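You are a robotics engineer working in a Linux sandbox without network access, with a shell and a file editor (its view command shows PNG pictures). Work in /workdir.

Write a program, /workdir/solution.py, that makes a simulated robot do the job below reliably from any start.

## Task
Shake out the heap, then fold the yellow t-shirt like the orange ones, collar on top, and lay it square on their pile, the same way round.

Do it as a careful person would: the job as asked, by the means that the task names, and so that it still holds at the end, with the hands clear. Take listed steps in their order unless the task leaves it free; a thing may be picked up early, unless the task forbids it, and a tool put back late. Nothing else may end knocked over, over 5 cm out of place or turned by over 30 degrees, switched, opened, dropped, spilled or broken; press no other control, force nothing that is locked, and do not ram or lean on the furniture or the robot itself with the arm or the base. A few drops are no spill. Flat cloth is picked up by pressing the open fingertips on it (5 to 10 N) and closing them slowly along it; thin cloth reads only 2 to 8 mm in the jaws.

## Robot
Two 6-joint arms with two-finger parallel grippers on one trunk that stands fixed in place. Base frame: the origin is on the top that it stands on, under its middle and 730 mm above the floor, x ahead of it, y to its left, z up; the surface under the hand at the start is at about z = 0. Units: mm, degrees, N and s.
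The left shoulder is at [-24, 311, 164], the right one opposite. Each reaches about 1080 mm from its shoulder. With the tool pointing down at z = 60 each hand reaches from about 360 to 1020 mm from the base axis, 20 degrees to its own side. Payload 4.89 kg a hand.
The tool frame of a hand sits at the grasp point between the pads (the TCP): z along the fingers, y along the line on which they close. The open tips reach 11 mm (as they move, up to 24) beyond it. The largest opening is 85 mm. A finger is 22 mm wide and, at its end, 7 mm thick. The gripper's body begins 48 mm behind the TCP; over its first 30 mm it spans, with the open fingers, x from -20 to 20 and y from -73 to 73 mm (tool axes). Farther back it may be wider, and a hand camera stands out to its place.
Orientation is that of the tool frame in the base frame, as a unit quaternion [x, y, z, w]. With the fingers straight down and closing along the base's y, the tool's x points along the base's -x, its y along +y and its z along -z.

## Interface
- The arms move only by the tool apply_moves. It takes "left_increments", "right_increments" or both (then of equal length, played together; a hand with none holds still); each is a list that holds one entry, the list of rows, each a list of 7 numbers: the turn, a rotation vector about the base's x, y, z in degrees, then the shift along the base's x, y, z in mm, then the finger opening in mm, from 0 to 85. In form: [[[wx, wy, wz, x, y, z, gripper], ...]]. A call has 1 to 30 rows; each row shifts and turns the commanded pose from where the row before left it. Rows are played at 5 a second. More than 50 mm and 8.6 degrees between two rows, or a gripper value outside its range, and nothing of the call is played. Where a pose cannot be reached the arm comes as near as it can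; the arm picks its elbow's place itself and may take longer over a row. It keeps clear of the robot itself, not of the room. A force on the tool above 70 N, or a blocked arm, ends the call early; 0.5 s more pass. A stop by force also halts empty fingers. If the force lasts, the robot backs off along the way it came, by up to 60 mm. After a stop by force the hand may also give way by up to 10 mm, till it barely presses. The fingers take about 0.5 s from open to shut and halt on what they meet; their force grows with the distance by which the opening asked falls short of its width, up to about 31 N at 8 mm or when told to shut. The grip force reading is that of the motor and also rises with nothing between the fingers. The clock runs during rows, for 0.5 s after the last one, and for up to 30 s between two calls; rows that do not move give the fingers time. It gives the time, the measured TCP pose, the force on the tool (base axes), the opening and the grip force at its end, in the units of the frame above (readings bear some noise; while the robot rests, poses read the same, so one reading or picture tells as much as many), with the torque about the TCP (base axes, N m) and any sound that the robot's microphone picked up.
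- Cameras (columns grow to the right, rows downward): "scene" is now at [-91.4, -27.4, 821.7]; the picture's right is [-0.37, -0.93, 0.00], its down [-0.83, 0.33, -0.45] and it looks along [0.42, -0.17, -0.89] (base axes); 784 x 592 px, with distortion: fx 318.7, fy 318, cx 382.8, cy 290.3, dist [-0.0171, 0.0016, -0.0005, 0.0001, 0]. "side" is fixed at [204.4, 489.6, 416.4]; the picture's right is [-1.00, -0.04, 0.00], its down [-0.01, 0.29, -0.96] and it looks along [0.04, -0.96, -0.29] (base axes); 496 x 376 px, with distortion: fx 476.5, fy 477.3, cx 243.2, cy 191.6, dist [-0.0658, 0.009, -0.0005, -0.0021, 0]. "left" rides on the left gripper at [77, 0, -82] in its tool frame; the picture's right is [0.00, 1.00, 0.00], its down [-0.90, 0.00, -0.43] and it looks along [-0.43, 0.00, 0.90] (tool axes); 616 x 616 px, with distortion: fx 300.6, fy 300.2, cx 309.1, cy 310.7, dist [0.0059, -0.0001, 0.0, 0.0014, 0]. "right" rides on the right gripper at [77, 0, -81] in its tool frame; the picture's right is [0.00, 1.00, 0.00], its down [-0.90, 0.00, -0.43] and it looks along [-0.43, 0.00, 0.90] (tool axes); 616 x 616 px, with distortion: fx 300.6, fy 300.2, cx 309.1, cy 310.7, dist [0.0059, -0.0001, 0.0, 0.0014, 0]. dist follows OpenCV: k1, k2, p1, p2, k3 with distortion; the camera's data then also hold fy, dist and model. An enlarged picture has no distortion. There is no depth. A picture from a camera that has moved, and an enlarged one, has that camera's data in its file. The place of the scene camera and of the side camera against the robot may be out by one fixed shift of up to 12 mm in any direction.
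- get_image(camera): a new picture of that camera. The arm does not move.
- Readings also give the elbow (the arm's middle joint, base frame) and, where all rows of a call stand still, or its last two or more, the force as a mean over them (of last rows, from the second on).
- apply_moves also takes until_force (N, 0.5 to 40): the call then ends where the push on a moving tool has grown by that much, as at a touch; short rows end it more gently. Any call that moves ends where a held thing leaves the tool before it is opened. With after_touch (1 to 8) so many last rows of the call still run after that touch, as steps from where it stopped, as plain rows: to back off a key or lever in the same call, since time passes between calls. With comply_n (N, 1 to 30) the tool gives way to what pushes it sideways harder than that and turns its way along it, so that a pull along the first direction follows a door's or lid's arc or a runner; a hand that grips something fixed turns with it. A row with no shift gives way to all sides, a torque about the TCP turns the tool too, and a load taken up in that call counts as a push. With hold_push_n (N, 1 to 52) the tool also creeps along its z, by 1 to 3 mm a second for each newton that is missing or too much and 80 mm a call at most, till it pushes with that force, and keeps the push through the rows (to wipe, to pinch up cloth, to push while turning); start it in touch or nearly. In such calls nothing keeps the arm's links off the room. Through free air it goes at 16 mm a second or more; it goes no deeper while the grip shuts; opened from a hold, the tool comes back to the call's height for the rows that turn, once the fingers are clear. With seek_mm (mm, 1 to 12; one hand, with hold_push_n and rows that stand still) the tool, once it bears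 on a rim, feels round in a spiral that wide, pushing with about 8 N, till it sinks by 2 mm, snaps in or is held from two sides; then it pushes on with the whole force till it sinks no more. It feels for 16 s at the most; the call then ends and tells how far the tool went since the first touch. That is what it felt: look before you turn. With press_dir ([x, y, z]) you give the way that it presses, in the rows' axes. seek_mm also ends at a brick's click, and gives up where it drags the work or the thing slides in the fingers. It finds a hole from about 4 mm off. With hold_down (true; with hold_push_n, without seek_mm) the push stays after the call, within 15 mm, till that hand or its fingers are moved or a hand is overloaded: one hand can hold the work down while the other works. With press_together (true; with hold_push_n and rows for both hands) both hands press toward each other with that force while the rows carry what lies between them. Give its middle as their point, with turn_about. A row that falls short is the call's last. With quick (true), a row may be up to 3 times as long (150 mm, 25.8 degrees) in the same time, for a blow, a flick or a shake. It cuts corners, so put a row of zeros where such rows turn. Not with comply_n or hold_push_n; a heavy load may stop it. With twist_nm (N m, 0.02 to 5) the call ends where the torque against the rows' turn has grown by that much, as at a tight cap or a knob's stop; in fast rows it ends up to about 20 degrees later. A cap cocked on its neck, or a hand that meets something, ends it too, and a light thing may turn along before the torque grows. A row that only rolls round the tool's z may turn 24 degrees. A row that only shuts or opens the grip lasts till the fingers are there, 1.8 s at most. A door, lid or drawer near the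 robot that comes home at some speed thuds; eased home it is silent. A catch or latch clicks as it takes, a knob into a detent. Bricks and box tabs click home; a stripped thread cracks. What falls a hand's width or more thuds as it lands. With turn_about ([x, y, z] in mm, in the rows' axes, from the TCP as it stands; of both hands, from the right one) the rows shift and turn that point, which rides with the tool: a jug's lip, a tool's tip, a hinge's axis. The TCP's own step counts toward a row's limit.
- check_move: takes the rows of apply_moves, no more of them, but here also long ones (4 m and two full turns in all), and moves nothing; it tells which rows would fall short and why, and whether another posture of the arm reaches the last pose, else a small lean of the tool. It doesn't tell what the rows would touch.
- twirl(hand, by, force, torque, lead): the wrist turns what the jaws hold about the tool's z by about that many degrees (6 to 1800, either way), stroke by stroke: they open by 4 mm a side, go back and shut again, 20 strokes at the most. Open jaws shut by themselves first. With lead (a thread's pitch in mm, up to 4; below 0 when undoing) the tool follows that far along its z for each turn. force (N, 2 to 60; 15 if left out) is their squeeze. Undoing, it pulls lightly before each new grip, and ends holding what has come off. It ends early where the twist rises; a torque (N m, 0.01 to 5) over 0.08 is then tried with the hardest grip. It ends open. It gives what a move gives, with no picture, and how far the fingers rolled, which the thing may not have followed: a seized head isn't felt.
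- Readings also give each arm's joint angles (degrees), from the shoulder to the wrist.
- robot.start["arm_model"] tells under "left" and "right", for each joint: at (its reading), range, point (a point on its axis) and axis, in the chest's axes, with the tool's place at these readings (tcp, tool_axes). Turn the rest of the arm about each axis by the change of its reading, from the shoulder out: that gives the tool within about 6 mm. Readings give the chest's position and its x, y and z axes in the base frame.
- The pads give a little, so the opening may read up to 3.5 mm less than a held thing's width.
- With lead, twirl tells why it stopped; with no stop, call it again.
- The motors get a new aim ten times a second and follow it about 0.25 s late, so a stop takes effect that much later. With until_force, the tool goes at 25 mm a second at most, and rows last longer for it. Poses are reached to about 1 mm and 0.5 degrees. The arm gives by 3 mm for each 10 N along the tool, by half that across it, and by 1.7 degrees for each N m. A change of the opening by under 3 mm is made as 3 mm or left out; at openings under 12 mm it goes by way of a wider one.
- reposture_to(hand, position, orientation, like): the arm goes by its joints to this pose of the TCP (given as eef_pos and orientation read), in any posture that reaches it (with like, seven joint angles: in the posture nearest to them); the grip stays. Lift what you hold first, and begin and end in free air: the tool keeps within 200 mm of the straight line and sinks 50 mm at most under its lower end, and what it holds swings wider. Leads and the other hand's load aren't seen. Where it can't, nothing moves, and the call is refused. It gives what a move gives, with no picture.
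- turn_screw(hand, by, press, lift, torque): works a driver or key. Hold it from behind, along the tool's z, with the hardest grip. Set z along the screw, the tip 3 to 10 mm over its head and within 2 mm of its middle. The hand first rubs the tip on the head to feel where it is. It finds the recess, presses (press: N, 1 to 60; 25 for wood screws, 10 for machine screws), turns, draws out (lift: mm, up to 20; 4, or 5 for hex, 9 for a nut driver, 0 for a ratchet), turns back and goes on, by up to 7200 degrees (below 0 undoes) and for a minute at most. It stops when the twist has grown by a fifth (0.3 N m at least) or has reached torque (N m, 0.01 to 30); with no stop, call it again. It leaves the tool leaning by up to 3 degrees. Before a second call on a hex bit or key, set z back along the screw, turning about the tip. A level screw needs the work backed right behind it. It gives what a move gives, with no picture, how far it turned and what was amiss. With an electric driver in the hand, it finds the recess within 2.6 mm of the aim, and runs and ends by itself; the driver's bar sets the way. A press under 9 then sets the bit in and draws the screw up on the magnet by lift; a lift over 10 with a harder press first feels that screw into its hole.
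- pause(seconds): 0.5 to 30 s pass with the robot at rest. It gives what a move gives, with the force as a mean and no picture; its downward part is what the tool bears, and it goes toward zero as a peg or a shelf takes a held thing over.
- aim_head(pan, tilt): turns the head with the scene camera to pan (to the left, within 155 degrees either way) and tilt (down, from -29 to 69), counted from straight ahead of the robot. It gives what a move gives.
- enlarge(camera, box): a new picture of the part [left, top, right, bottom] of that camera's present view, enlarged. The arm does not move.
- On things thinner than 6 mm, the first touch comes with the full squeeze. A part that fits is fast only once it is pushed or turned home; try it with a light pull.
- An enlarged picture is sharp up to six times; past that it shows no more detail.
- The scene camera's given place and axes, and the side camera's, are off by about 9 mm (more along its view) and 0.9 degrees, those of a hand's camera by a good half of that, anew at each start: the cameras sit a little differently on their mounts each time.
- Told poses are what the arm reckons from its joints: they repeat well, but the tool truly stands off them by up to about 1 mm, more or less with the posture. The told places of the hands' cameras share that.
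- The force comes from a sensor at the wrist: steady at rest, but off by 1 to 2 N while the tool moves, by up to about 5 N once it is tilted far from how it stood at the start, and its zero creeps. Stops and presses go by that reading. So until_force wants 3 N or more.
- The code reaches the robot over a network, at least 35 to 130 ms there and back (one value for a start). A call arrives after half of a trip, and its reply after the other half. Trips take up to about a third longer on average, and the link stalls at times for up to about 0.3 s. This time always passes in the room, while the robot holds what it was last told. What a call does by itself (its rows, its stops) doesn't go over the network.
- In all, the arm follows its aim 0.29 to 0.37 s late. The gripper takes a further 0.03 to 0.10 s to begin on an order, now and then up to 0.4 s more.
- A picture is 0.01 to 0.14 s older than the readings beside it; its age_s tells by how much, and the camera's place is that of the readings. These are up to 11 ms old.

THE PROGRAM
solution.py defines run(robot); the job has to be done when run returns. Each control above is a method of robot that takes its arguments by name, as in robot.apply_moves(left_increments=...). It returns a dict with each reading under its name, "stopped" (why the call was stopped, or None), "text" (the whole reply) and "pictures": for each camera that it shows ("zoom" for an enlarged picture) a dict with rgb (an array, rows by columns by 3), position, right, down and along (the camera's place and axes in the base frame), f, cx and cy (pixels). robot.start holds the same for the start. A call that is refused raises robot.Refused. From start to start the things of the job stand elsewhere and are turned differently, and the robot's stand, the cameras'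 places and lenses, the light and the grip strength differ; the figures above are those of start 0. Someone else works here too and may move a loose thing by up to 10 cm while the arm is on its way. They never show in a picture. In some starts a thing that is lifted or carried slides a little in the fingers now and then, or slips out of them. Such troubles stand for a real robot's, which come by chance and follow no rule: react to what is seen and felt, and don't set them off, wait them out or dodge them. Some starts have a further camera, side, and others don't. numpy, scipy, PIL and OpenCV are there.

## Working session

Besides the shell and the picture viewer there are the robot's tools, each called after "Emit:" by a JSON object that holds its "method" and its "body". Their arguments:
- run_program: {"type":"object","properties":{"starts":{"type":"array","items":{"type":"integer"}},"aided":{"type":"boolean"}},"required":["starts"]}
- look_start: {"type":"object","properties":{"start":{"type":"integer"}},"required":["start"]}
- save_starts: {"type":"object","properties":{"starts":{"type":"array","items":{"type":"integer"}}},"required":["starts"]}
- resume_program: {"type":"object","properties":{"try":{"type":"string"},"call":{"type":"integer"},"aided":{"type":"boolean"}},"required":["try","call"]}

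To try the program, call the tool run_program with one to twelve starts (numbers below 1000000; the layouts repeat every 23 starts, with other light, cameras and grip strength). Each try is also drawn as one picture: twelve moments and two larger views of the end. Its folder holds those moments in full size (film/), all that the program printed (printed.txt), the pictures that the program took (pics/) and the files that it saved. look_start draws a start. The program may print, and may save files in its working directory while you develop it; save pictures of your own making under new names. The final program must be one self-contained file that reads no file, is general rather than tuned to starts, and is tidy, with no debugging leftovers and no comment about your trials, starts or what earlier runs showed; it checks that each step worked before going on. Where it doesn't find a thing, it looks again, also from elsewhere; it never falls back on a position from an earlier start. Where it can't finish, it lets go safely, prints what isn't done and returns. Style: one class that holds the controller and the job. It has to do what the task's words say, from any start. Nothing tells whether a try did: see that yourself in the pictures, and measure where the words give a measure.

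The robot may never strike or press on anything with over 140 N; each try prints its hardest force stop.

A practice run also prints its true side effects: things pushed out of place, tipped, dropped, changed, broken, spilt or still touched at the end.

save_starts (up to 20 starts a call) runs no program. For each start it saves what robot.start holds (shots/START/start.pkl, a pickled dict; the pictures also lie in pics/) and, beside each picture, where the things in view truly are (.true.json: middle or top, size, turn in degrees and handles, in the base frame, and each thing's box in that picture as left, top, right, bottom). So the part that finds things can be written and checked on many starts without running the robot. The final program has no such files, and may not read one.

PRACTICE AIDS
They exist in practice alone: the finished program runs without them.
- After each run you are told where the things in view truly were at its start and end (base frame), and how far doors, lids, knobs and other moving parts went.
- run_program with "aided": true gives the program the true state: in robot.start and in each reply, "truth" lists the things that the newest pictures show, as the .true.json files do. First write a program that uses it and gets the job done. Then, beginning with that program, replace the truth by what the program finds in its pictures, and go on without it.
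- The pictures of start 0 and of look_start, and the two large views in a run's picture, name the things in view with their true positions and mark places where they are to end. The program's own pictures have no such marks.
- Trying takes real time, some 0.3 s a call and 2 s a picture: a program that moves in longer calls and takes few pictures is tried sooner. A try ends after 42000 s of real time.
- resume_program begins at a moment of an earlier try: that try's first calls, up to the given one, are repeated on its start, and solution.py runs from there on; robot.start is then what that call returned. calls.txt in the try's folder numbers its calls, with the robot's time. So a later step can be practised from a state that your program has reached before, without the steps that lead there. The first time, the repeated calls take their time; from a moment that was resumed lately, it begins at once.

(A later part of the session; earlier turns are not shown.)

```bash
cd /workdir; sed -n 420,830p dev/final.py
```

```text
        return labels == 1 + np.argmax(stats[1:, cv2.CC_STAT_AREA]) if count > 1 else np.zeros_like(mask)

    @staticmethod
    def morph(mask, operation, size):
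        disc = cv2.getStructuringElement(cv2.MORPH_ELLIPSE, (size, size))
        return cv2.morphologyEx(mask.astype(np.uint8), operation, disc) > 0

    @staticmethod
    def filled(mask):
        outlines, _ = cv2.findContours(mask.astype(np.uint8), cv2.RETR_EXTERNAL, cv2.CHAIN_APPROX_SIMPLE)
        return cv2.drawContours(np.zeros(mask.shape, np.uint8), outlines, -1, 1, -1) > 0

    @staticmethod
    def hull(mask):
        canvas = np.zeros(mask.shape, np.uint8)
        if mask.any():
            cv2.fillConvexPoly(canvas, cv2.convexHull(cv2.findNonZero(mask.astype(np.uint8))), 1)
        return canvas > 0

    def shirt_mask(self, colours):
        """The yellow shirt with its motif in the top view."""
        yellow = self.morph(colours["yellow"], cv2.MORPH_OPEN, 3)
        body = self.largest(self.morph(yellow | colours["green"], cv2.MORPH_CLOSE, 3))
        if (body & yellow).sum() * MAP_STEP ** 2 < 3000:
            raise Trouble("the yellow shirt is not in view")
        return self.filled(body)

    def outline(self, mask):
        outlines, _ = cv2.findContours(mask.astype(np.uint8), cv2.RETR_EXTERNAL, cv2.CHAIN_APPROX_NONE)
        return self.to_table(max(outlines, key=len)[:, 0])

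    # ---------------------------------------------------------------- pinching

    def pinch_poses(self, grasps, height, alone=False):
        """For each hand's grasp, the pose with most room, and their cost; alone, the other arm is left out."""
        options = {}
        for hand, grasp in grasps.items():
            poses, costs = [], []
            for rank, yaw in enumerate(grasp.yaws):
                rolls = np.abs([yaw, yaw + grasp.turn]) * (len(grasp.yaws) > 1)
                place = grasp.place - 13 * abs(grasp.out @ direction(yaw + 90)) * grasp.out    # both fingers on cloth
                for tilt in grasp.tilts:
                    poses.append([*place, height, yaw, *(tilt * direction(yaw))])
                    costs.append(120 * (rank // 2) + 0.4 * tilt ** 2 + 0.005 * (rolls ** 2).sum()
                                 + 0.02 * (np.maximum(rolls - 110, 0) ** 3).sum())
            poses, other = np.array(poses), None if alone or len(grasps) > 1 else self.pose(OTHER[hand])
            above = poses + [0, 0, 60, 0, 0, 0]
            costs = costs + self.crowding(hand, poses, other)[0] + 0.5 * self.crowding(hand, above)[0]
            best = np.argsort(costs)[:32]
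            if len(grasps) == 1:
                return {hand: poses[best[0]]}, costs[best[0]]
            options[hand] = poses[best], costs[best]
        (left, left_costs), (right, right_costs) = options["left"], options["right"]
        pairs = self.crowding("left", np.repeat(left[:, None], len(right), 1), right[None])[0]
        pairs += left_costs[:, None] + right_costs - self.crowding("left", left)[0][:, None]
        i, j = np.unravel_index(pairs.argmin(), pairs.shape)
        return {"left": left[i], "right": right[j]}, pairs[i, j]

    def approach(self, grasps, height, opening, clearance):
        """Bring the open fingertips just over their places: both together, else one after the other."""
        routes = {}
        for hand, pose in self.pinch_poses(grasps, height)[0].items():
            lean = pose[4:6]
            level = height + 2 + 11 * math.sin(math.radians(np.linalg.norm(lean)))
            routes[hand] = [stop(pose[:2], height + clearance, pose[3], grip=opening, speed=650, wish=lean),
                            stop(z=level + 14, lean=lean, speed=550), stop(z=level, lean=lean)]
        self.travel(routes)

    def over_pile(self, place):
        return np.linalg.norm(place - self.pile[0]) < 165

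    def pinch(self, grasps, height=0.0, opening=OPENING, clearance=110.0, push=7.0):
        """Press the open fingertips on the cloth at each hand's place and shut them slowly along it."""
        if any(self.over_pile(grasp.place) for grasp in grasps.values()):
            height = PILE_TOP + 20
        self.approach(grasps, height, opening, clearance)
        rows = np.zeros((4 + round(height / 3.5), 7))
        rows[:, 6] = opening
        gaps = np.linspace(opening, 12, round(opening / 8))[1:]
        closing = [[0, 0, 0, 0.6 * (-1) ** i, 0, 0, gap] for i, gap in enumerate(gaps)]
        self.play({h: np.vstack([rows, closing]) for h in grasps}, hold_push_n=push)
        self.play({h: np.array([[0, 0, 0, 0, 0, 0, 0], [0, 0, 0, 0, 0, 12, 0]], float) for h in grasps})
        self.check_hold(*grasps)

    def holds(self, hand):
        return self.grip[hand] == 0 and 1.0 < self.gap(hand) < 30

    def check_hold(self, *hands):
        for hand in hands:
            if not self.holds(hand):
                raise Trouble(f"the {hand} hand holds no cloth")
    # ---------------------------------------------------------------- the room

    def table_edge(self, pictures, axis, sign, across):
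        """Where the wood ends and a wall begins, along a base axis."""
        scores = []
        for picture in pictures:
            logs, known = self.top_view(picture)
            hue = 2.5 * logs[..., 1] - 1.5 * logs[..., 0] - logs[..., 2]
            lane = (self.map_xy[..., 1 - axis] > across[0]) & (self.map_xy[..., 1 - axis] < across[1])
            hue = np.where(known & lane & (hue < 0.4), hue, np.nan)
            step = np.roll(hue, 6 * sign, axis) - np.roll(hue, -6 * sign, axis)
            line = np.roll(logs[..., 1], -5 * sign, axis) - logs[..., 1]
            scores.append(np.clip(step, -0.2, 0.2) + 0.15 * np.clip(line, 0, 0.4))
        scores = np.concatenate(scores, 1 - axis)
        profile = np.nansum(scores, 1 - axis) / np.maximum(np.isfinite(scores).sum(1 - axis), 60)
        places = self.map_xy[:, 0, 0] if axis == 0 else self.map_xy[0, :, 1]
        profile[sign * places < 400] = 0
        if profile.max() < 0.06:
            raise Trouble("the edge of the table is not in view")
        near = (np.abs(places - places[profile.argmax()]) < 20) & (profile > 0.6 * profile.max())
        return float(np.average(places[near], weights=profile[near]))

    def find_walls(self, pictures):
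        self.wall_x = self.table_edge(pictures, 0, 1, (-520, 150))
        self.wall_y = self.table_edge(pictures, 1, -1, (220, self.wall_x - 30))

    def find_pile(self, picture):
        """Middle, heading of the collar end and size (length, width) of the top orange shirt."""
        colours = self.colours(picture, PILE_TOP - 9)
        lit = self.largest(self.morph(colours["orange"], cv2.MORPH_OPEN, 7))
        near = cv2.distanceTransform((~lit).astype(np.uint8), cv2.DIST_L2, 5) < 220 / MAP_STEP
        pile = self.largest(lit | self.morph(colours["reddish"], cv2.MORPH_OPEN, 3) & near)
        pile |= self.morph(self.hull(pile), cv2.MORPH_ERODE, 5)
        inside = self.morph(pile, cv2.MORPH_ERODE, 21)
        sun, hills = colours["white"] & inside, colours["green"] & inside
        hidden = self.morph(pile, cv2.MORPH_DILATE, 5) & ~colours["known"]
        if pile.sum() * MAP_STEP ** 2 < 25000 or min(sun.sum(), hills.sum()) < 50 or hidden.sum() > 30:
            raise Trouble("the pile is not in full view")
        collar = heading(self.map_xy[sun].mean(0) - self.map_xy[hills].mean(0))
        middle, angle, size = self.fit_box(pile, collar)
        return middle, angle + PILE_SKEW, size

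    def fit_box(self, mask, guess):
        """Middle, heading and size of the rectangle that fits a mask's straight sides best."""
        edge = self.outline(mask)
        best = None
        for angle in guess + np.arange(-15, 15.1, 0.5):
            frame = turned(angle)
            local = edge @ frame.T
            low, high = np.percentile(local, [2, 98], axis=0)
            middle, sides, error = (low + high) / 2, np.zeros((2, 2)), 0.0
            for axis in (0, 1):
                straight = np.abs(local[:, 1 - axis] - middle[1 - axis]) < 0.4 * (high - low)[1 - axis]
                for end, half in enumerate((local[:, axis] < middle[axis], local[:, axis] >= middle[axis])):
                    values = np.append(local[straight & half, axis], (low, high)[end][axis])
                    sides[end, axis] = np.median(values)
                    error += np.abs(values - sides[end, axis]).mean()
            if best is None or error < best[0]:
                best = error, sides.mean(0) @ frame, float(wrap(angle)), sides[1] - sides[0]
        return best[1:]

    def find_other_heap(self, picture):
        """Note the heap of blue washing as a thing to keep clear of."""
        blue = self.colours(picture, 20.0)["blue"] & (self.map_xy[..., 1] < self.wall_y + 1200)
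        blue = self.largest(self.morph(blue, cv2.MORPH_OPEN, 7))
        if blue.sum() * MAP_STEP ** 2 > 8000:
            middle, radius = cv2.minEnclosingCircle(self.outline(blue).astype(np.float32))
            self.obstacles["other heap"] = (np.array(middle), 0.9 * radius, 125.0)

    # ---------------------------------------------------------------- the shirt's pattern

    @staticmethod
    def frame(origin, angle):
        """Origin and the rows across, along of a shirt whose collar points to this heading."""
        return np.asarray(origin, float), np.stack([direction(angle - 90), direction(angle)])

    def complex_frame(self, origin, turn):
        return self.frame([origin.real, origin.imag], np.angle(turn, deg=True) + 90)

    @staticmethod
    def pattern_outline(spacing=6.0):
        """Points round the flat shirt and their outward normals."""
        corners = np.vstack([PATTERN, PATTERN[-2:0:-1] * [-1, 1]])
        points, normals = [], []
        for a, b in zip(corners, np.roll(corners, -1, 0)):
            count = round(np.linalg.norm(b - a) / spacing)
            points.extend(a + np.outer((np.arange(count) + 0.5) / count, b - a))
            normals.extend([unit([b[1] - a[1], a[0] - b[0]])] * count)
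        return np.array(points), np.array(normals)

    @staticmethod
    def kinks(line, span):
        """Corners of a closed line and the directions in which they point."""
        back, ahead = unit(np.roll(line, span, 0) - line), unit(np.roll(line, -span, 0) - line)
        sharp = (back * ahead).sum(1)
        peaks = (sharp > -0.75) & (sharp == ndimage.maximum_filter1d(sharp, span + 3, mode="wrap"))
        return line[peaks], -unit(back + ahead)[peaks]

    def settle(self, distance, pivot, turn, local, facing, schedule):
        """Slide and turn copies of some pattern points, given as complex numbers, onto the outline nearby."""
        slope = -unit(np.stack(np.gradient(distance), -1)) @ [1, 1j]
        for width, reach in schedule:
            arm = turn * local
            cells = np.rint(self.to_map(np.stack([(pivot + arm).real, (pivot + arm).imag], -1))).astype(int)
            cells = np.clip(cells[..., 1], 0, MAP_SHAPE[0] - 1), np.clip(cells[..., 0], 0, MAP_SHAPE[1] - 1)
            error, normal = distance[cells], turn * facing
            parallel = (slope[cells] * normal.conj()).real > 0.85
            fits = parallel * np.exp(-(error / width) ** 2) * (np.abs(local) < reach)
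            rates = np.stack([normal.real, normal.imag, (1j * arm * normal.conj()).real / 100], -1)
            weighted = np.swapaxes(rates * fits[..., None], 1, 2)
            step = -np.linalg.solve(weighted @ rates + 0.3 * np.eye(3), weighted @ error[..., None])
            pivot, turn = pivot + step[:, 0] + 1j * step[:, 1], turn * np.exp(0.01j * step[:, 2])
        return pivot, turn, fits

    def match_pattern(self, shirt):
        """Where the flat shirt's outline runs along most of the outline that is seen, with its sun on the one seen."""
        mask = shirt.mask
        inside = mask.astype(np.uint8)
        distance = cv2.distanceTransform(1 - inside, cv2.DIST_L2, 5) - cv2.distanceTransform(inside, cv2.DIST_L2, 5)
        distance = cv2.GaussianBlur(MAP_STEP * distance, (0, 0), 1.2)
        outline, normals = self.pattern_outline()
        points = outline @ [1, 1j]
        own, own_way = (a @ [1, 1j] for a in self.kinks(outline, 4))
        seen, seen_way = (a @ [1, 1j] for a in self.kinks(self.outline(mask), 11))
        if not len(seen):
            return None
        turn = (seen_way[:, None, None] / own_way[:, None] * np.exp([-0.2j, 0.2j])).reshape(-1, 1)
        local = points - np.tile(np.repeat(own, 2), len(seen))[:, None]
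        pivot = np.repeat(seen, 2 * len(own))[:, None]
        pivot, turn, fits = self.settle(distance, pivot, turn, local, normals @ [1, 1j],
                                        ((14, 110), (12, 160), (12, 250), (10, 600), (8, 600), (7, 600), (7, 600)))
        origin = pivot + turn * (local[:, :1] - points[0])
        cloth = (self.map_xy[::8, ::8][mask[::8, ::8]] @ [1, 1j] - origin) / turn
        across, along = np.abs(cloth.real), cloth.imag
        covered = ((along > -10) & (along < 495 - 0.5 * np.maximum(across - 70, 0))
                   & (across < np.where(along > 260, 285, 185))).mean(1)
        scores = 6 * fits @ np.where(outline[:, 1] > 255, 1.3, 0.7) + 500 * (covered - 1)
        if shirt.sun is not None:
            scores += 250 * np.exp(-np.abs((shirt.sun @ [1, 1j] - origin) / turn - 1j * SUN)[:, 0] ** 2 / 50 ** 2)
        best = scores.argmax()
        return dict(frame=self.complex_frame(origin[best, 0], turn[best, 0]), score=scores[best],
                    points=outline, normals=normals, fits=fits[best] > 0.3, distance=distance)

    def refit(self, match, place, low, high):
        """Where a place of the pattern lies by the outline within a box alone: the frame there and how well it fits."""
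        origin, axes = match["frame"]
        part = self.within(match, low, high)
        steps = np.array([-20.0, 0.0, 20.0])
        start = (origin + place @ axes) @ [1, 1j]
        pivot = (start + steps[:, None] + 1j * steps).reshape(-1, 1)
        pivot, turn, fits = self.settle(match["distance"], pivot, np.full_like(pivot, axes[0] @ [1, 1j]),
                                        (match["points"][part] - place) @ [1, 1j], match["normals"][part] @ [1, 1j],
                                        [(width, 600) for width in (16, 12, 10, 8, 6, 6, 6)])
        best = np.argmax(fits.mean(1) - np.abs(pivot[:, 0] - start) / 250)
        return self.complex_frame(pivot[best, 0], turn[best, 0]), fits[best].mean()

    @staticmethod
    def within(match, low, high):
        return ((match["points"] >= np.minimum(low, high)) & (match["points"] <= np.maximum(low, high))).all(1)

    def find_tips(self, mask):
        """Points of the outline that stick out: (place, way out, the share of a disc round it that is cloth)."""
        disc = cv2.getStructuringElement(cv2.MORPH_ELLIPSE, (31, 31)).astype(np.float32)
        edge, cloth = self.outline(mask), self.map_xy[mask]
        cols, rows = np.rint(self.to_map(edge)).astype(int).T
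        fills = cv2.filter2D(mask.astype(np.float32), -1, disc / disc.sum())[rows, cols]
        fills = ndimage.gaussian_filter1d(fills, 1.5, mode="wrap")
        peaks = (fills < 0.39) & (fills == ndimage.minimum_filter1d(fills, 31, mode="wrap"))
        return [(tip, unit(tip - cloth[np.linalg.norm(cloth - tip, axis=1) < 45].mean(0)), fill)
                for tip, fill in zip(edge[peaks], fills[peaks])]

    def find_corner(self, mask, match, kind, side):
        """The tip that sticks out where a corner of the pattern belongs: (place, way out, how sure), or None."""
        origin, axes = match["frame"]
        corner, outward = np.multiply(CORNERS[kind], [side, 1])
        seen = max(match["fits"][self.within(match, corner - 90, corner + 90)].mean(), 0.6)
        place, way = origin + corner @ axes, outward @ axes
        tips = [(tip, out, seen - np.linalg.norm(tip - place) / 260 - 0.15 * (1 - out @ way))
                for tip, out, _ in self.find_tips(mask)]
        return max((tip for tip in tips if tip[2] > 0.1), key=lambda tip: tip[2], default=None)

    # ---------------------------------------------------------------- looking

    def withdrawal(self, hand):
        """Waypoints that open a hand and draw it back and up from where it is."""
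        pose = self.pose(hand)
        if pose[2] > 200 and self.grip[hand] > 0:
            return [stop(lean=pose[4:6])] * 3
        back = pose[:3] - 25 * self.axes(pose)[:, 2]
        return [stop(lean=pose[4:6], grip=max(self.grip[hand], 34.0), rows=2),
                stop(back[:2], back[2] + 15, wish=pose[4:6]), stop(z=max(back[2] + 70, 140), speed=550)]

    def aside(self, hand):
        """A waypoint out of the other hand's way."""
        from_far_wall, from_side_wall = (330, 1030) if hand == "left" else (230, 250)
        return stop((self.wall_x - from_far_wall, self.wall_y + from_side_wall), 430, 0, speed=600)

    def go_and_look(self):
        """Let go, and take the right hand over the work place and the left one over the pile."""
        over_pile = self.pile[0] + [30, -35] if self.pile else (self.wall_x - 345, self.wall_y + 840)
        views = {"left": stop(over_pile, 430, 0, grip=85, speed=650, wish=(0, 0)),
                 "right": stop((self.wall_x - 250, self.wall_y + 400), 450, 0, grip=85, speed=650, wish=(0, 0))}
        busy = any(self.pose(h)[2] < 200 or self.grip[h] == 0 for h in HANDS)
        try:
            self.move(**{h: self.withdrawal(h) * busy + [views[h]] for h in HANDS})
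        except NoWay:
            self.travel({h: self.withdrawal(h) for h in HANDS})
            self.travel({h: [views[h]] for h in HANDS})

    def search(self, finder, *hands):
        """What a finder makes of a hand's picture; if nothing, it looks again from other places."""
        starts = {h: self.pose(h) for h in hands}
        for shift, hand in itertools.product((None, (-50, -70, 60), (-70, 70, 60), (30, 0, 80)), hands):
            try:
                if shift:
                    place = starts[hand][:3] + np.multiply(shift, [1, SIDE[hand], 1])
                    self.move(**{hand: [stop(place[:2], place[2], wish=(shift[0] / 5, 0))]})
                return finder(self.photograph(hand))
            except Trouble as trouble:
                reason = trouble
        raise reason

    def find_shirt(self, picture, height):
        """The yellow shirt, with its outline at about this height."""
        colours = self.colours(picture, height)
        mask = self.shirt_mask(colours)
        unseen = ~colours["known"] & self.on_table(4)
        if (self.morph(mask, cv2.MORPH_DILATE, 5) & unseen).sum() > 60:
            raise Trouble("the yellow shirt is not in full view")
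        inside = self.morph(mask, cv2.MORPH_ERODE, 7)
        sun = self.map_xy[self.largest(colours["white"] & inside)]
        whole = len(sun) * MAP_STEP ** 2 > 0.6 * math.pi * SUN_RADIUS ** 2
        return Shirt(mask, (colours["green"] | colours["white"]) & inside, sun.mean(0) if whole else None)

    def keep_pile(self, picture):
        """Note where the pile and the other heap are in a picture."""
        self.find_other_heap(picture)
        self.pile = self.find_pile(picture)
        self.obstacles["pile"] = (self.pile[0], 145.0, PILE_TOP)

    def align_camera(self, hand, place):
        """Look down on a thing with the hand turned two opposite ways: the camera sits off by half the shift seen."""
        views, first = [], self.facing(hand, place) - 90
        for yaw, size in ((first, 150), (first + 180, 120)):
            self.travel({OTHER[hand]: [self.aside(OTHER[hand])],
                         hand: [stop(place + 65 * direction(yaw), 440, yaw, grip=85, speed=650, wish=(0, 0))]})
            logs = self.top_view(self.photograph(hand), 35.0)[0]
            views.append(cv2.getRectSubPix(logs[..., 0] - logs[..., 2], (size, size), tuple(self.to_map(place))))
        _, likeness, _, at = cv2.minMaxLoc(cv2.matchTemplate(*views, cv2.TM_CCOEFF_NORMED))
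        if likeness > 0.8:
            self.camera_error[hand] = turned(first) @ (self.to_table(at) - self.to_table([15, 15])) / 2

    def survey(self):
        """Find the walls and the pile, and align the hands' cameras."""
        self.call("aim_head", pan=-15, tilt=55)
        try:
            self.find_walls([self.robot.start["pictures"][h] for h in HANDS])
        except Trouble:
            self.search(lambda picture: self.find_walls([picture]), "right")
        self.go_and_look()
        self.search(self.keep_pile, "left", "right")
        heap = self.search(lambda picture: self.find_shirt(picture, 30.0), "right").mask
        for hand, place in (("left", self.pile[0]), ("right", self.map_xy[heap].mean(0))):
            with contextlib.suppress(Trouble):
                self.align_camera(hand, place)

    # ---------------------------------------------------------------- carrying with both hands

    def hand_line(self):
        """Middle, heading and length of the line from the right hand to the left one."""
        left, right = self.pose("left")[:2], self.pose("right")[:2]
        return (left + right) / 2, heading(left - right), np.linalg.norm(left - right)

    def follow(self, hand, path, line, yaw, tilt):
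        """A hand's poses at the bars of a path, when it starts on a line with this yaw and inward tilt."""
        poses, side = [], SIDE[hand]
        for bar, turn in zip(path, np.cumsum(wrap(np.diff([line] + [bar.line for bar in path])))):
            place = bar.middle + side * bar.span / 2 * direction(bar.line)
            lean = [-side * (tilt + bar.inward), -bar.forward] @ turned(bar.line)
            facing = self.facing(hand, place - (WRIST_TO_TCP + TIP) * np.sin(np.radians(lean)))
            poses.append([*place, bar.z, np.clip(yaw + turn, facing - ROLL, facing + ROLL), *lean])
        return np.array(poses)

    def carry(self, path, tilts=None):
        """Take both hands, with the cloth between them, through a list of bars; with tilts, they keep their leans."""
        line, routes = self.hand_line()[1], {}
        for hand in HANDS:
            poses = self.follow(hand, path, line, self.pose(hand)[3], tilts[hand] if tilts else 0.0)
            routes[hand] = [stop(pose[:2], bar.z, pose[3], speed=bar.speed, rows=bar.rows,
                                 wish=pose[4:6] if tilts else None, firm=5.0 if tilts and not bar.forward else 0.0)
                            for bar, pose in zip(path, poses)]
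        self.move(**routes)
        self.check_hold(*HANDS)

    def hang(self, middle, height):
        """Lift the shirt with both hands side by side and pull it taut between them; return their span."""
        start, line, span = self.hand_line()
        turn = wrap(90 - line)
        self.carry([Bar(start + part * (middle - start), line + part * turn, span - 15,
                        100 + math.sqrt(part) * (height - 100), 500)
                    for part in np.linspace(0, 1, 2 + int(abs(turn) / 30))])
        rows = np.zeros((20, 7))
        for _ in range(2):
            rows[:, 4] = min(5.0, (600 - self.hand_line()[2]) / 40)
            if self.play({"left": rows, "right": -rows}, until_force=3.5) or self.hand_line()[2] > 590:
                break
        self.check_hold(*HANDS)
        return self.hand_line()[2] - 12

    # ---------------------------------------------------------------- shaking out

    @staticmethod
    def corner_grasp(tip, out):
        closings = closing_along(*(heading(out) + 90 + skew for skew in (0, -25, 25, -50, 50, 90)))
        return Grasp(tip - INSET * out, closings, out)

    def choose_tip(self, mask, match):
        """The grasp for the right hand: best a sleeve's tip, then a corner beside a long fold, then any sharp tip."""
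        cloth = self.map_xy[self.morph(mask, cv2.MORPH_ERODE, 5)]
        middle = cloth[np.linalg.norm(cloth - cloth.mean(0), axis=1).argmin()]
```

```bash
cd /workdir; sed -n 830,1189p dev/final.py
```

```text
        middle = cloth[np.linalg.norm(cloth - cloth.mean(0), axis=1).argmin()]
        end = cloth[np.linalg.norm(cloth - middle, axis=1).argmax()]
        fold = cloth[np.linalg.norm(cloth - end, axis=1).argmax()] - end
        tips = []
        for tip, out, fill in self.find_tips(mask):
            beside = np.linalg.norm(fold) > 430 and abs((tip - end) @ direction(heading(fold) + 90)) > 160
            tips.append((3 * fill - np.linalg.norm(tip - middle) / 400 - beside, tip, out))
        if match and match["score"] > 450:
            sleeves = (self.find_corner(mask, match, "sleeve", side) for side in (-1, 1))
            tips += [(-3 * sure, tip, out) for tip, out, sure in filter(None, sleeves)]
        inner = self.map_xy[self.morph(mask, cv2.MORPH_ERODE, 35)]
        if self.over_pile(middle) and len(inner):       # near a shoulder, but well clear of the pile's own edges
            middle = inner[(inner @ [1, -1]).argmax()]
        options = [(cost, self.corner_grasp(tip, out)) for cost, tip, out in tips
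                   if np.linalg.norm(tip - self.pile[0]) > 200] + [(3.0, Grasp(middle, closing_along(0, 90, 45, 135)))]
        return min(options, key=lambda option: option[0] + 0.3 * self.setbacks * self.chance.random()
                   + self.pinch_poses({"right": option[1]}, 0.0, alone=True)[1] / 4000)[1]

    def shake_and_string_out(self):
        """Shake the shirt in the right hand and draw it out in a line; return its far tip, way out and length."""
        lane, end = self.wall_x - 135, self.wall_y + 120
        route = [stop(z=480 if self.over_pile(self.pose("right")[:2]) else 170),
                 stop((lane - 60, end + 490), 590, speed=550)]
        route += [stop(z=z, speed=700) for z in (590, 480, 480, 590, 590, 480, 480, 590)]
        swing = (625, 585, 250, 3), (625, 585, 250, 2), (485, 390, 650, 2), (0, 30, 450, 1)     # lands at full length
        route += [stop((lane, end + ahead), z, speed=speed, rows=rows) for ahead, z, speed, rows in swing]
        watch = stop((self.wall_x - 230, end + 500), 400, 0, grip=85, speed=600)
        self.move(right=route, left=[self.aside("left")] * (len(route) - 1) + [watch])
        self.check_hold("right")
        mask = self.shirt_mask(self.colours(self.photograph("left"), 6.0))
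        here = self.pose("right")[:2]
        tips = self.find_tips(mask)
        if not tips:
            raise Trouble("no corner of the shirt sticks out")
        tip, out, _ = max(tips, key=lambda found: np.linalg.norm(found[0] - here))
        return tip, out, np.linalg.norm(tip - here)

    def shake_out(self, mask, match):
        """Shake the shirt by one tip after another till it hangs full length, then lay it out by both ends.

        From a sleeve the opposite hem corner hangs lowest, and the other way round.
        """
        grasp = self.choose_tip(mask, match)
        if grasp.place[1] > self.pose("left")[1] - 200:
            self.move(left=[self.aside("left")])
        for enough in (465, 460, 450, 440, 430, 420):
            self.pinch({"right": grasp}, clearance=150.0)
            tip, out, length = self.shake_and_string_out()
            grasp = self.corner_grasp(tip, out)
            if length > enough:
                break
            self.move(right=self.withdrawal("right"), left=[self.aside("left")])
        else:
            raise Trouble("the shirt stays tangled")
        self.pinch({"left": grasp})
        self.spread(min(self.wall_y + 500, self.pile[0][1] - 310), 440, lambda: 1)

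    def spread(self, y, height, choose_way):
        """Shake the shirt between both hands, swing it out and lay it down away from the robot (1) or toward it."""
        near, far = self.work_x()
        span = self.hang(np.array([near + 130, y]), height)
        way = choose_way()
        first, last = (near, far)[::way]
        path = [(first + 130 * way, height, 100, 1)]
        path += [(first + 130 * way, height - dip, 700, 1) for dip in (90, 90, 0, 0)]
        path += [(first, min(height, 530), 700, 2), (first + 10 * way, min(far - near + 10, height - 160), 750, 2),
                 (last - 50 * way, 70, 420, 1), (last, 20, 250, 1)]
        self.carry([Bar(np.array([x, y]), 90.0, span, z, speed, rows) for x, z, speed, rows in path])

    def way_for_face_up(self, guess):
        """The way to lay down a shirt that hangs by one side: away from the robot if the motif's hills face it."""
        picture = self.call("get_image", camera="scene")["pictures"]["scene"]
        right, left = self.pose("right")[:3], self.pose("left")[:3]
        along, down = np.meshgrid(np.arange(0.1, 0.6, 0.01), np.arange(100.0, 340.0, 4.0))
        u, v = self.project(picture, right + along[..., None] * (left - right) - down[..., None] * [0, 0, 1])
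        logs = np.log(cv2.remap(picture["rgb"].astype(np.float32), u, v, cv2.INTER_LINEAR) + 6)
        red, blue = logs[..., 0] - logs[..., 1], logs[..., 1] - logs[..., 2]
        yellow = blue > 0.5
        if yellow.mean() < 0.7:
            return guess
        return 1 if ((red < np.median(red[yellow]) - 0.25) & (blue > 0.1)).mean() > 0.004 else -1

    # ---------------------------------------------------------------- folding

    def fold_plan(self):
        """For each hand, how far from the shirt's middle line it takes hold, and how wide it folds the shirt."""
        width = float(np.clip(self.pile[2][1] + 6, 203, 210))
        return {hand: (wide / 2 - 6, wide) for hand, wide in (("right", width), ("left", width - TAPER))}

    def work_x(self):
        """The nearest and the farthest place where the hands can lay the shirt down."""
        return max(self.wall_x - 420, 205), self.wall_x - 55

    def work_y(self):
        """The middle of a shirt that lies across before the robot, with its hem just clear of the pile."""
        x, y = self.pile[0]
        return max(y - 215 - math.sqrt(185 ** 2 - np.clip(self.work_x()[0] - x, 0, 145) ** 2), self.wall_y + 320)

    def is_cloth(self, mask, points):
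        cols, rows = np.clip(np.rint(self.to_map(points)).astype(int), 0, np.subtract(MAP_SHAPE[::-1], 1)).T
        return mask[rows, cols]

    def edge_point(self, mask, place, out):
        """A place just inside the cloth's edge on the line through a place, going outward; None if no edge is near."""
        points = place + np.outer(np.arange(-40.0, 26.0), out)
        cloth = self.is_cloth(mask, points)
        return points[np.flatnonzero(cloth).max()] - 16 * out if cloth[0] and not cloth[-1] else None

    def collar_tip(self, shirt, axes, side):
        """The collar's tip on one side of a shirt that lies face up; None if no edge is near its place."""
        edge = self.outline(shirt.mask)
        near = edge[np.linalg.norm(edge - shirt.sun - [side * COLLAR, LENGTH - SUN] @ axes, axis=1) < 45]
        return near[(near @ ([0.15 * side, 1] @ axes)).argmax()] if len(near) else None

    def fold_grasps(self, shirt, match, side):
        """Grasps at the hem and the shoulder on a side's fold line and how sure they are, if it lies open, face up."""
        if shirt.sun is None:
            return None
        halves = {hand: line for hand, (line, _) in self.fold_plan().items()}
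        (corner, local), fit = self.refit(match, np.array([side * HEM, 0.0]), (20 * side, -5), (180 * side, 130))
        middle_line = shirt.sun - corner + side * HEM * local[0]
        _, axes = self.frame(shirt.sun, heading(middle_line))
        tip = self.collar_tip(shirt, axes, side)
        if tip is None or (tip - shirt.sun) @ axes[1] < LENGTH - SUN - 26:      # the collar is tucked under
            return None
        shoulder = self.edge_point(shirt.mask, tip + [side * (halves["right"] - COLLAR), -22] @ axes, axes[1])
        hem = self.edge_point(shirt.mask, corner - side * (HEM - halves["left"]) * local[0], -local[1])
        if shoulder is None or hem is None or fit < 0.55 or abs(np.linalg.norm(middle_line) - SUN) > 28:
            return None
        outside = shirt.sun + np.array([[side * 146, 62], [side * 161, 0]]) @ axes
        if axes[1] @ local[1] < 0.97 or abs(axes[0, 0]) < 0.85 or not self.is_cloth(shirt.mask, outside).all():
            return None
        closings = closing_along(*(heading(axes[0]) + skew for skew in (0, -10, 10, -20, 20)))
        return Grasp(hem, closings), Grasp(shoulder, closings), fit + 2.5 + (shoulder - shirt.sun) @ axes[1] / 100

    def side_grasps(self, mask, match, side):
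        """Grasps at the hem corner and the sleeve of one side and how sure they are, if both lie free."""
        corner, sleeve = (self.find_corner(mask, match, kind, side) for kind in ("hem", "sleeve"))
        if corner is None:
            return None
        place = np.array([side * UPPER_SLEEVE, np.interp(UPPER_SLEEVE, *PATTERN[7:3:-1].T)])
        (point, local), fit = self.refit(match, place, (40 * side, 300), (285 * side, 490))
        upper = self.edge_point(mask, point, local[1])
        if fit > 0.56 and upper is not None:
            closings = closing_along(*(heading(local[0]) - 25 * side + skew for skew in (0, -25, 25, -50, 50, 90)))
            return self.corner_grasp(*corner[:2]), Grasp(upper, closings, local[1]), corner[2] + fit
        return sleeve and (self.corner_grasp(*corner[:2]), self.corner_grasp(*sleeve[:2]), corner[2] + sleeve[2])

    def side_hold(self, shirt, match):
        """The best hold of one side of the shirt that the arms can take, if any."""
        best, most = None, 0.0
        for side, on_line in itertools.product((-1, 1), (True, False)):
            found = self.fold_grasps(shirt, match, side) if on_line else self.side_grasps(shirt.mask, match, side)
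            if not found:
                continue
            hem, top, sure = found
            turn = wrap(90 - heading(hem.place - top.place))
            if abs(turn) > 145 or self.over_pile(hem.place) or self.over_pile(top.place):
                continue
            grasps = {"left": hem._replace(turn=turn), "right": top._replace(turn=turn)}
            merit = sure - self.pinch_poses(grasps, 0.0)[1] / 6000
            if merit > most:
                outward = side * direction(heading(match["frame"][1][0]) + turn)
                best, most = Hold(grasps, on_line, 1 if outward[0] > 0 else -1), merit
        return best

    def fold_sides(self, way):
        """Fold both sides under in one sweep.

        Held along one fold line, that side hangs behind the body. Lay down the other sleeve,
        turn back and lay the body over it.
        """
        y, plan = self.work_y(), self.fold_plan()
        line, width = plan["right"]
        crease = self.wall_x - np.clip(self.wall_x - 420, 80, 115) - (width if way > 0 else 0)
        flap = REACH + line - width
        span = self.hang(np.array([crease + way * (flap + 15), y]), REACH + line - PLEAT + 25)
        routes = {}
        for hand in HANDS:
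            body = plan[hand][1] - PLEAT
            path = [(flap + 5, body + flap + 12, 200, 1), (-10, body, 200, 1), (-10, body, 200, 2),
                    (50, body - 35, 200, 1), (body - 43, 62, 200, 1), (body - 2, 14, 150, 1)]
            routes[hand] = [stop((crease + way * ahead, y + SIDE[hand] * span / 2), z, speed=speed, rows=rows)
                            for ahead, z, speed, rows in path]
        self.stage = STRIP
        self.move(**routes)
        self.check_hold(*HANDS)

    def measure(self, shirt, guess):
        """The box round a folded shirt whose collar end points about this way; None unless the collar is on top."""
        if shirt.sun is None:
            return None
        middle, angle, size = self.fit_box(shirt.mask, guess)
        axes = self.frame(middle, angle)[1]
        tips = [self.collar_tip(shirt, axes, side) for side in (-1, 1)]
        if any(tip is None for tip in tips):
            return None
        jutting = np.abs((self.outline(shirt.mask) - middle) @ turned(angle).T).max(0) - size / 2
        return Box(middle, angle, size, jutting, abs((np.mean(tips, 0) - middle) @ axes[0]))

    def is_neat(self, strip):
        """Whether a shirt with its sides folded under is fit for the pile; less is asked after each refolding."""
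        size = [LENGTH - 8, self.fold_plan()["left"][1]]
        faults = np.array([*np.abs(strip.size - size), *strip.jutting, strip.collar])
        return (faults < np.multiply([30, 17, 20, 13, 16], 1 + 0.25 * self.refolds)).all()

    def unfold(self, mask, strip):
        """Take a badly folded shirt by the corners of its far side and spread it out again."""
        edge = self.outline(mask)
        outs = {hand: direction(strip.angle + 90 + 45 * SIDE[hand]) for hand in HANDS}
        self.refolds += 1
        self.pinch({hand: self.corner_grasp(edge[(edge @ out).argmax()], out) for hand, out in outs.items()})
        self.spread(self.work_y(), 480, lambda: 1)

    # ---------------------------------------------------------------- stacking

    def way_to_pile(self, waist, line, span, length):
        """The bars that lift the shirt by its waist, turn it and lay it on the pile from the collar end."""
        middle, angle, _ = self.pile
        ahead, drop, inward = direction(angle), length / 2 - WAIST_PLEAT, INWARD
        end = middle - (length / 4 - WAIST_PLEAT + 2) * ahead
        first, top = end + (drop + 55) * ahead, PILE_TOP + drop + 30
        path = [Bar(waist, line, span, 50, 200), Bar(waist, line, span, drop + 15, 260, inward=inward)]
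        turn = wrap(angle + 90 - line)
        path += [Bar(waist + part * (first - waist), line + part * turn, span, top, 260, inward=inward)
                 for part in (0.25, 0.5, 0.75, 1.0)]
        return path + [Bar(first, angle + 90, span, top - 18, rows=4, inward=inward),
                       Bar(end + 140 * ahead, angle + 90, span, PILE_TOP + 125, 200, inward=inward),
                       Bar(end + 50 * ahead, angle + 90, span, PILE_TOP + 66, 200, inward=inward / 2, forward=15),
                       Bar(end, angle + 90, span, PILE_TOP + 20, 130, forward=15)]

    def waist_grasps(self, path):
        """Grasps square to the shirt at the first bar, tilted so that the arms have room all the way as they are."""
        path = [path[0]._replace(z=5)] + path
        line, tilts, poses = path[0].line, np.arange(-15, 31, 5), {}
        for hand in HANDS:      # the cameras point away from each other
            poses[hand] = np.array([self.follow(hand, path, line, line - 90 - 90 * SIDE[hand], tilt) for tilt in tilts])
        left, right = np.broadcast_arrays(poses["left"][:, None], poses["right"])
        costs, gaps = np.stack([self.crowding("left", left, right), self.crowding("right", right, left)], 1)
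        costs = costs.sum(0) @ ([3.0] + [0.1 if bar.forward else 1.0 for bar in path[1:]])
        costs += 0.5 * np.add.outer(tilts ** 2, tilts ** 2) + 1e5 * (gaps[..., 0].min(0) < -2)
        picks = np.unravel_index(costs.argmin(), costs.shape)
        return {h: Grasp(poses[h][pick, 0, :2], [poses[h][pick, 0, 3]], tilts=[tilts[pick]])
                for h, pick in zip(HANDS, picks)}

    def stack(self, strip):
        """Lift the shirt by its waist, so that it hangs in two halves, and lay it on the pile, collar up."""
        self.search(self.keep_pile, "left", "right")
        waist, (length, width) = strip.middle + 3 * direction(strip.angle), strip.size
        span = max(width - 2 * WAIST_INSET, 100.0)
        grasps = self.waist_grasps(self.way_to_pile(waist, strip.angle + 90, span, length))
        self.pinch(grasps, 3.0, 2 * WAIST_PLEAT + 4, push=9.0)
        self.stage = LOOSE
        waist, line, span = self.hand_line()
        path, tilts = self.way_to_pile(waist, line, span + 3, length), {h: grasps[h].tilts[0] for h in HANDS}
        self.carry(path[:-3], tilts)
        self.carry(path[-3:], tilts)
        self.stage = PACKET

    def check_pile(self):
        """Look at the shirt on the pile from above; raise what is wrong with it."""
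        def finder(picture):
            return self.find_shirt(picture, PACKET), self.colours(picture, PILE_TOP)["orange"]

        self.go_and_look()
        middle, angle, size = self.pile
        shirt, orange = self.search(finder, "left")
        body = self.largest(self.morph(shirt.mask, cv2.MORPH_OPEN, 11))     # without the shirt's gleam on the arm
        shirt = shirt._replace(mask=self.largest(shirt.mask & self.morph(body, cv2.MORPH_DILATE, 7)))
        local = (self.outline(shirt.mask) - middle) @ turned(angle).T
        beyond = np.stack([-local.min(0), local.max(0)]) - size / 2 - PILE_RIM
        uncovered = self.morph(orange & ~self.morph(body, cv2.MORPH_DILATE, 27), cv2.MORPH_OPEN, 5)
        box = self.measure(shirt, angle)
        if max(np.abs(beyond).max(), np.abs(beyond.sum(0)).max()) > 23 or uncovered.sum() > 250:
            raise Trouble("the shirt does not lie square on the pile")
        if box is None or box.collar > 22 or (box.jutting > [18, 16]).any():
            raise Trouble("the shirt on the pile is not folded neatly")

    # ---------------------------------------------------------------- the job

    def set_down(self):
        """Bring whatever the hands still hold down to the table."""
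        held = [h for h in HANDS if self.holds(h) and self.pose(h)[2] > 120]
        if len(held) == 2:
            middle, line, span = self.hand_line()
            place = np.array([self.wall_x - 130, self.wall_y + 410])
            self.carry([Bar(middle, line, span - 10, 350), Bar(place - [130, 0], 90.0, span - 10, 350),
                        Bar(place, 90.0, span - 10, 30)])
        elif held:
            hand, other = held[0], OTHER[held[0]]
            self.move(**{other: self.withdrawal(other) + [self.aside(other)]})
            self.move(**{hand: [stop(z=520), stop((self.wall_x - 170, self.wall_y + 620)),
                                stop((self.wall_x - 150, self.wall_y + 380), 40)]})

    def next_step(self):
        """Look at the shirt and do what it needs next; tell whether it has been laid on the pile."""
        self.go_and_look()
        if self.stage == LOOSE:
            with contextlib.suppress(Trouble):
                self.keep_pile(self.photograph("left"))
        shirt = self.search(lambda picture: self.find_shirt(picture, self.stage), "right", "left")
        self.repeats += 1
        strip = self.measure(shirt, -90.0) if self.stage == STRIP and self.repeats < 3 else None
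        if strip and self.is_neat(strip):
            self.stack(strip)
            return True
        self.stage = LOOSE
        if strip and strip.size[0] > 400:
            self.unfold(shirt.mask, strip)
            return False
        match = self.match_pattern(shirt)
        hold = self.side_hold(shirt, match) if match and match["score"] > 380 and self.repeats < 5 else None
        if hold is None:
            self.repeats = 0
            self.shake_out(shirt.mask, match)
            return False
        origin, axes = match["frame"]
        face_up = (np.linalg.norm(self.map_xy[shirt.motif] - origin - 325 * axes[1], axis=1) < 90).sum() > 25
        self.pinch(hold.grasps)
        if hold.on_line:
            self.fold_sides(hold.way)
            self.repeats = 0
        else:
            self.spread(self.work_y(), 560, lambda: self.way_for_face_up(hold.way if face_up else -hold.way))
        return False

    def work(self):
        """Do the job; tell what is not done, if anything."""
        undone = "the time has run out"
        while self.state["clock"] < TIME_LIMIT and self.setbacks < MOST_SETBACKS:
            stacked = False
            try:
                if self.pile is None:
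                    self.survey()
                stacked = self.next_step()
                if stacked:
                    self.check_pile()
                    return None
            except Trouble as trouble:
                undone = str(trouble)
                self.setbacks += 1
                if stacked and self.state["clock"] > REDO_LIMIT:
                    break
                print(f"Going on from a fresh look: {trouble}.")
                with contextlib.suppress(Trouble):
                    self.set_down()
        return undone

    def run(self):
        """Do the job; if it is not done in the end, let go, take the hands clear and say so."""
        undone = self.work()
        if undone:
            if self.pile:
                with contextlib.suppress(Trouble):
                    self.go_and_look()
            print(f"Not done: the yellow t-shirt does not lie neatly folded on the pile ({undone}).")


def run(robot):
    ShirtFolder(robot).run()
```

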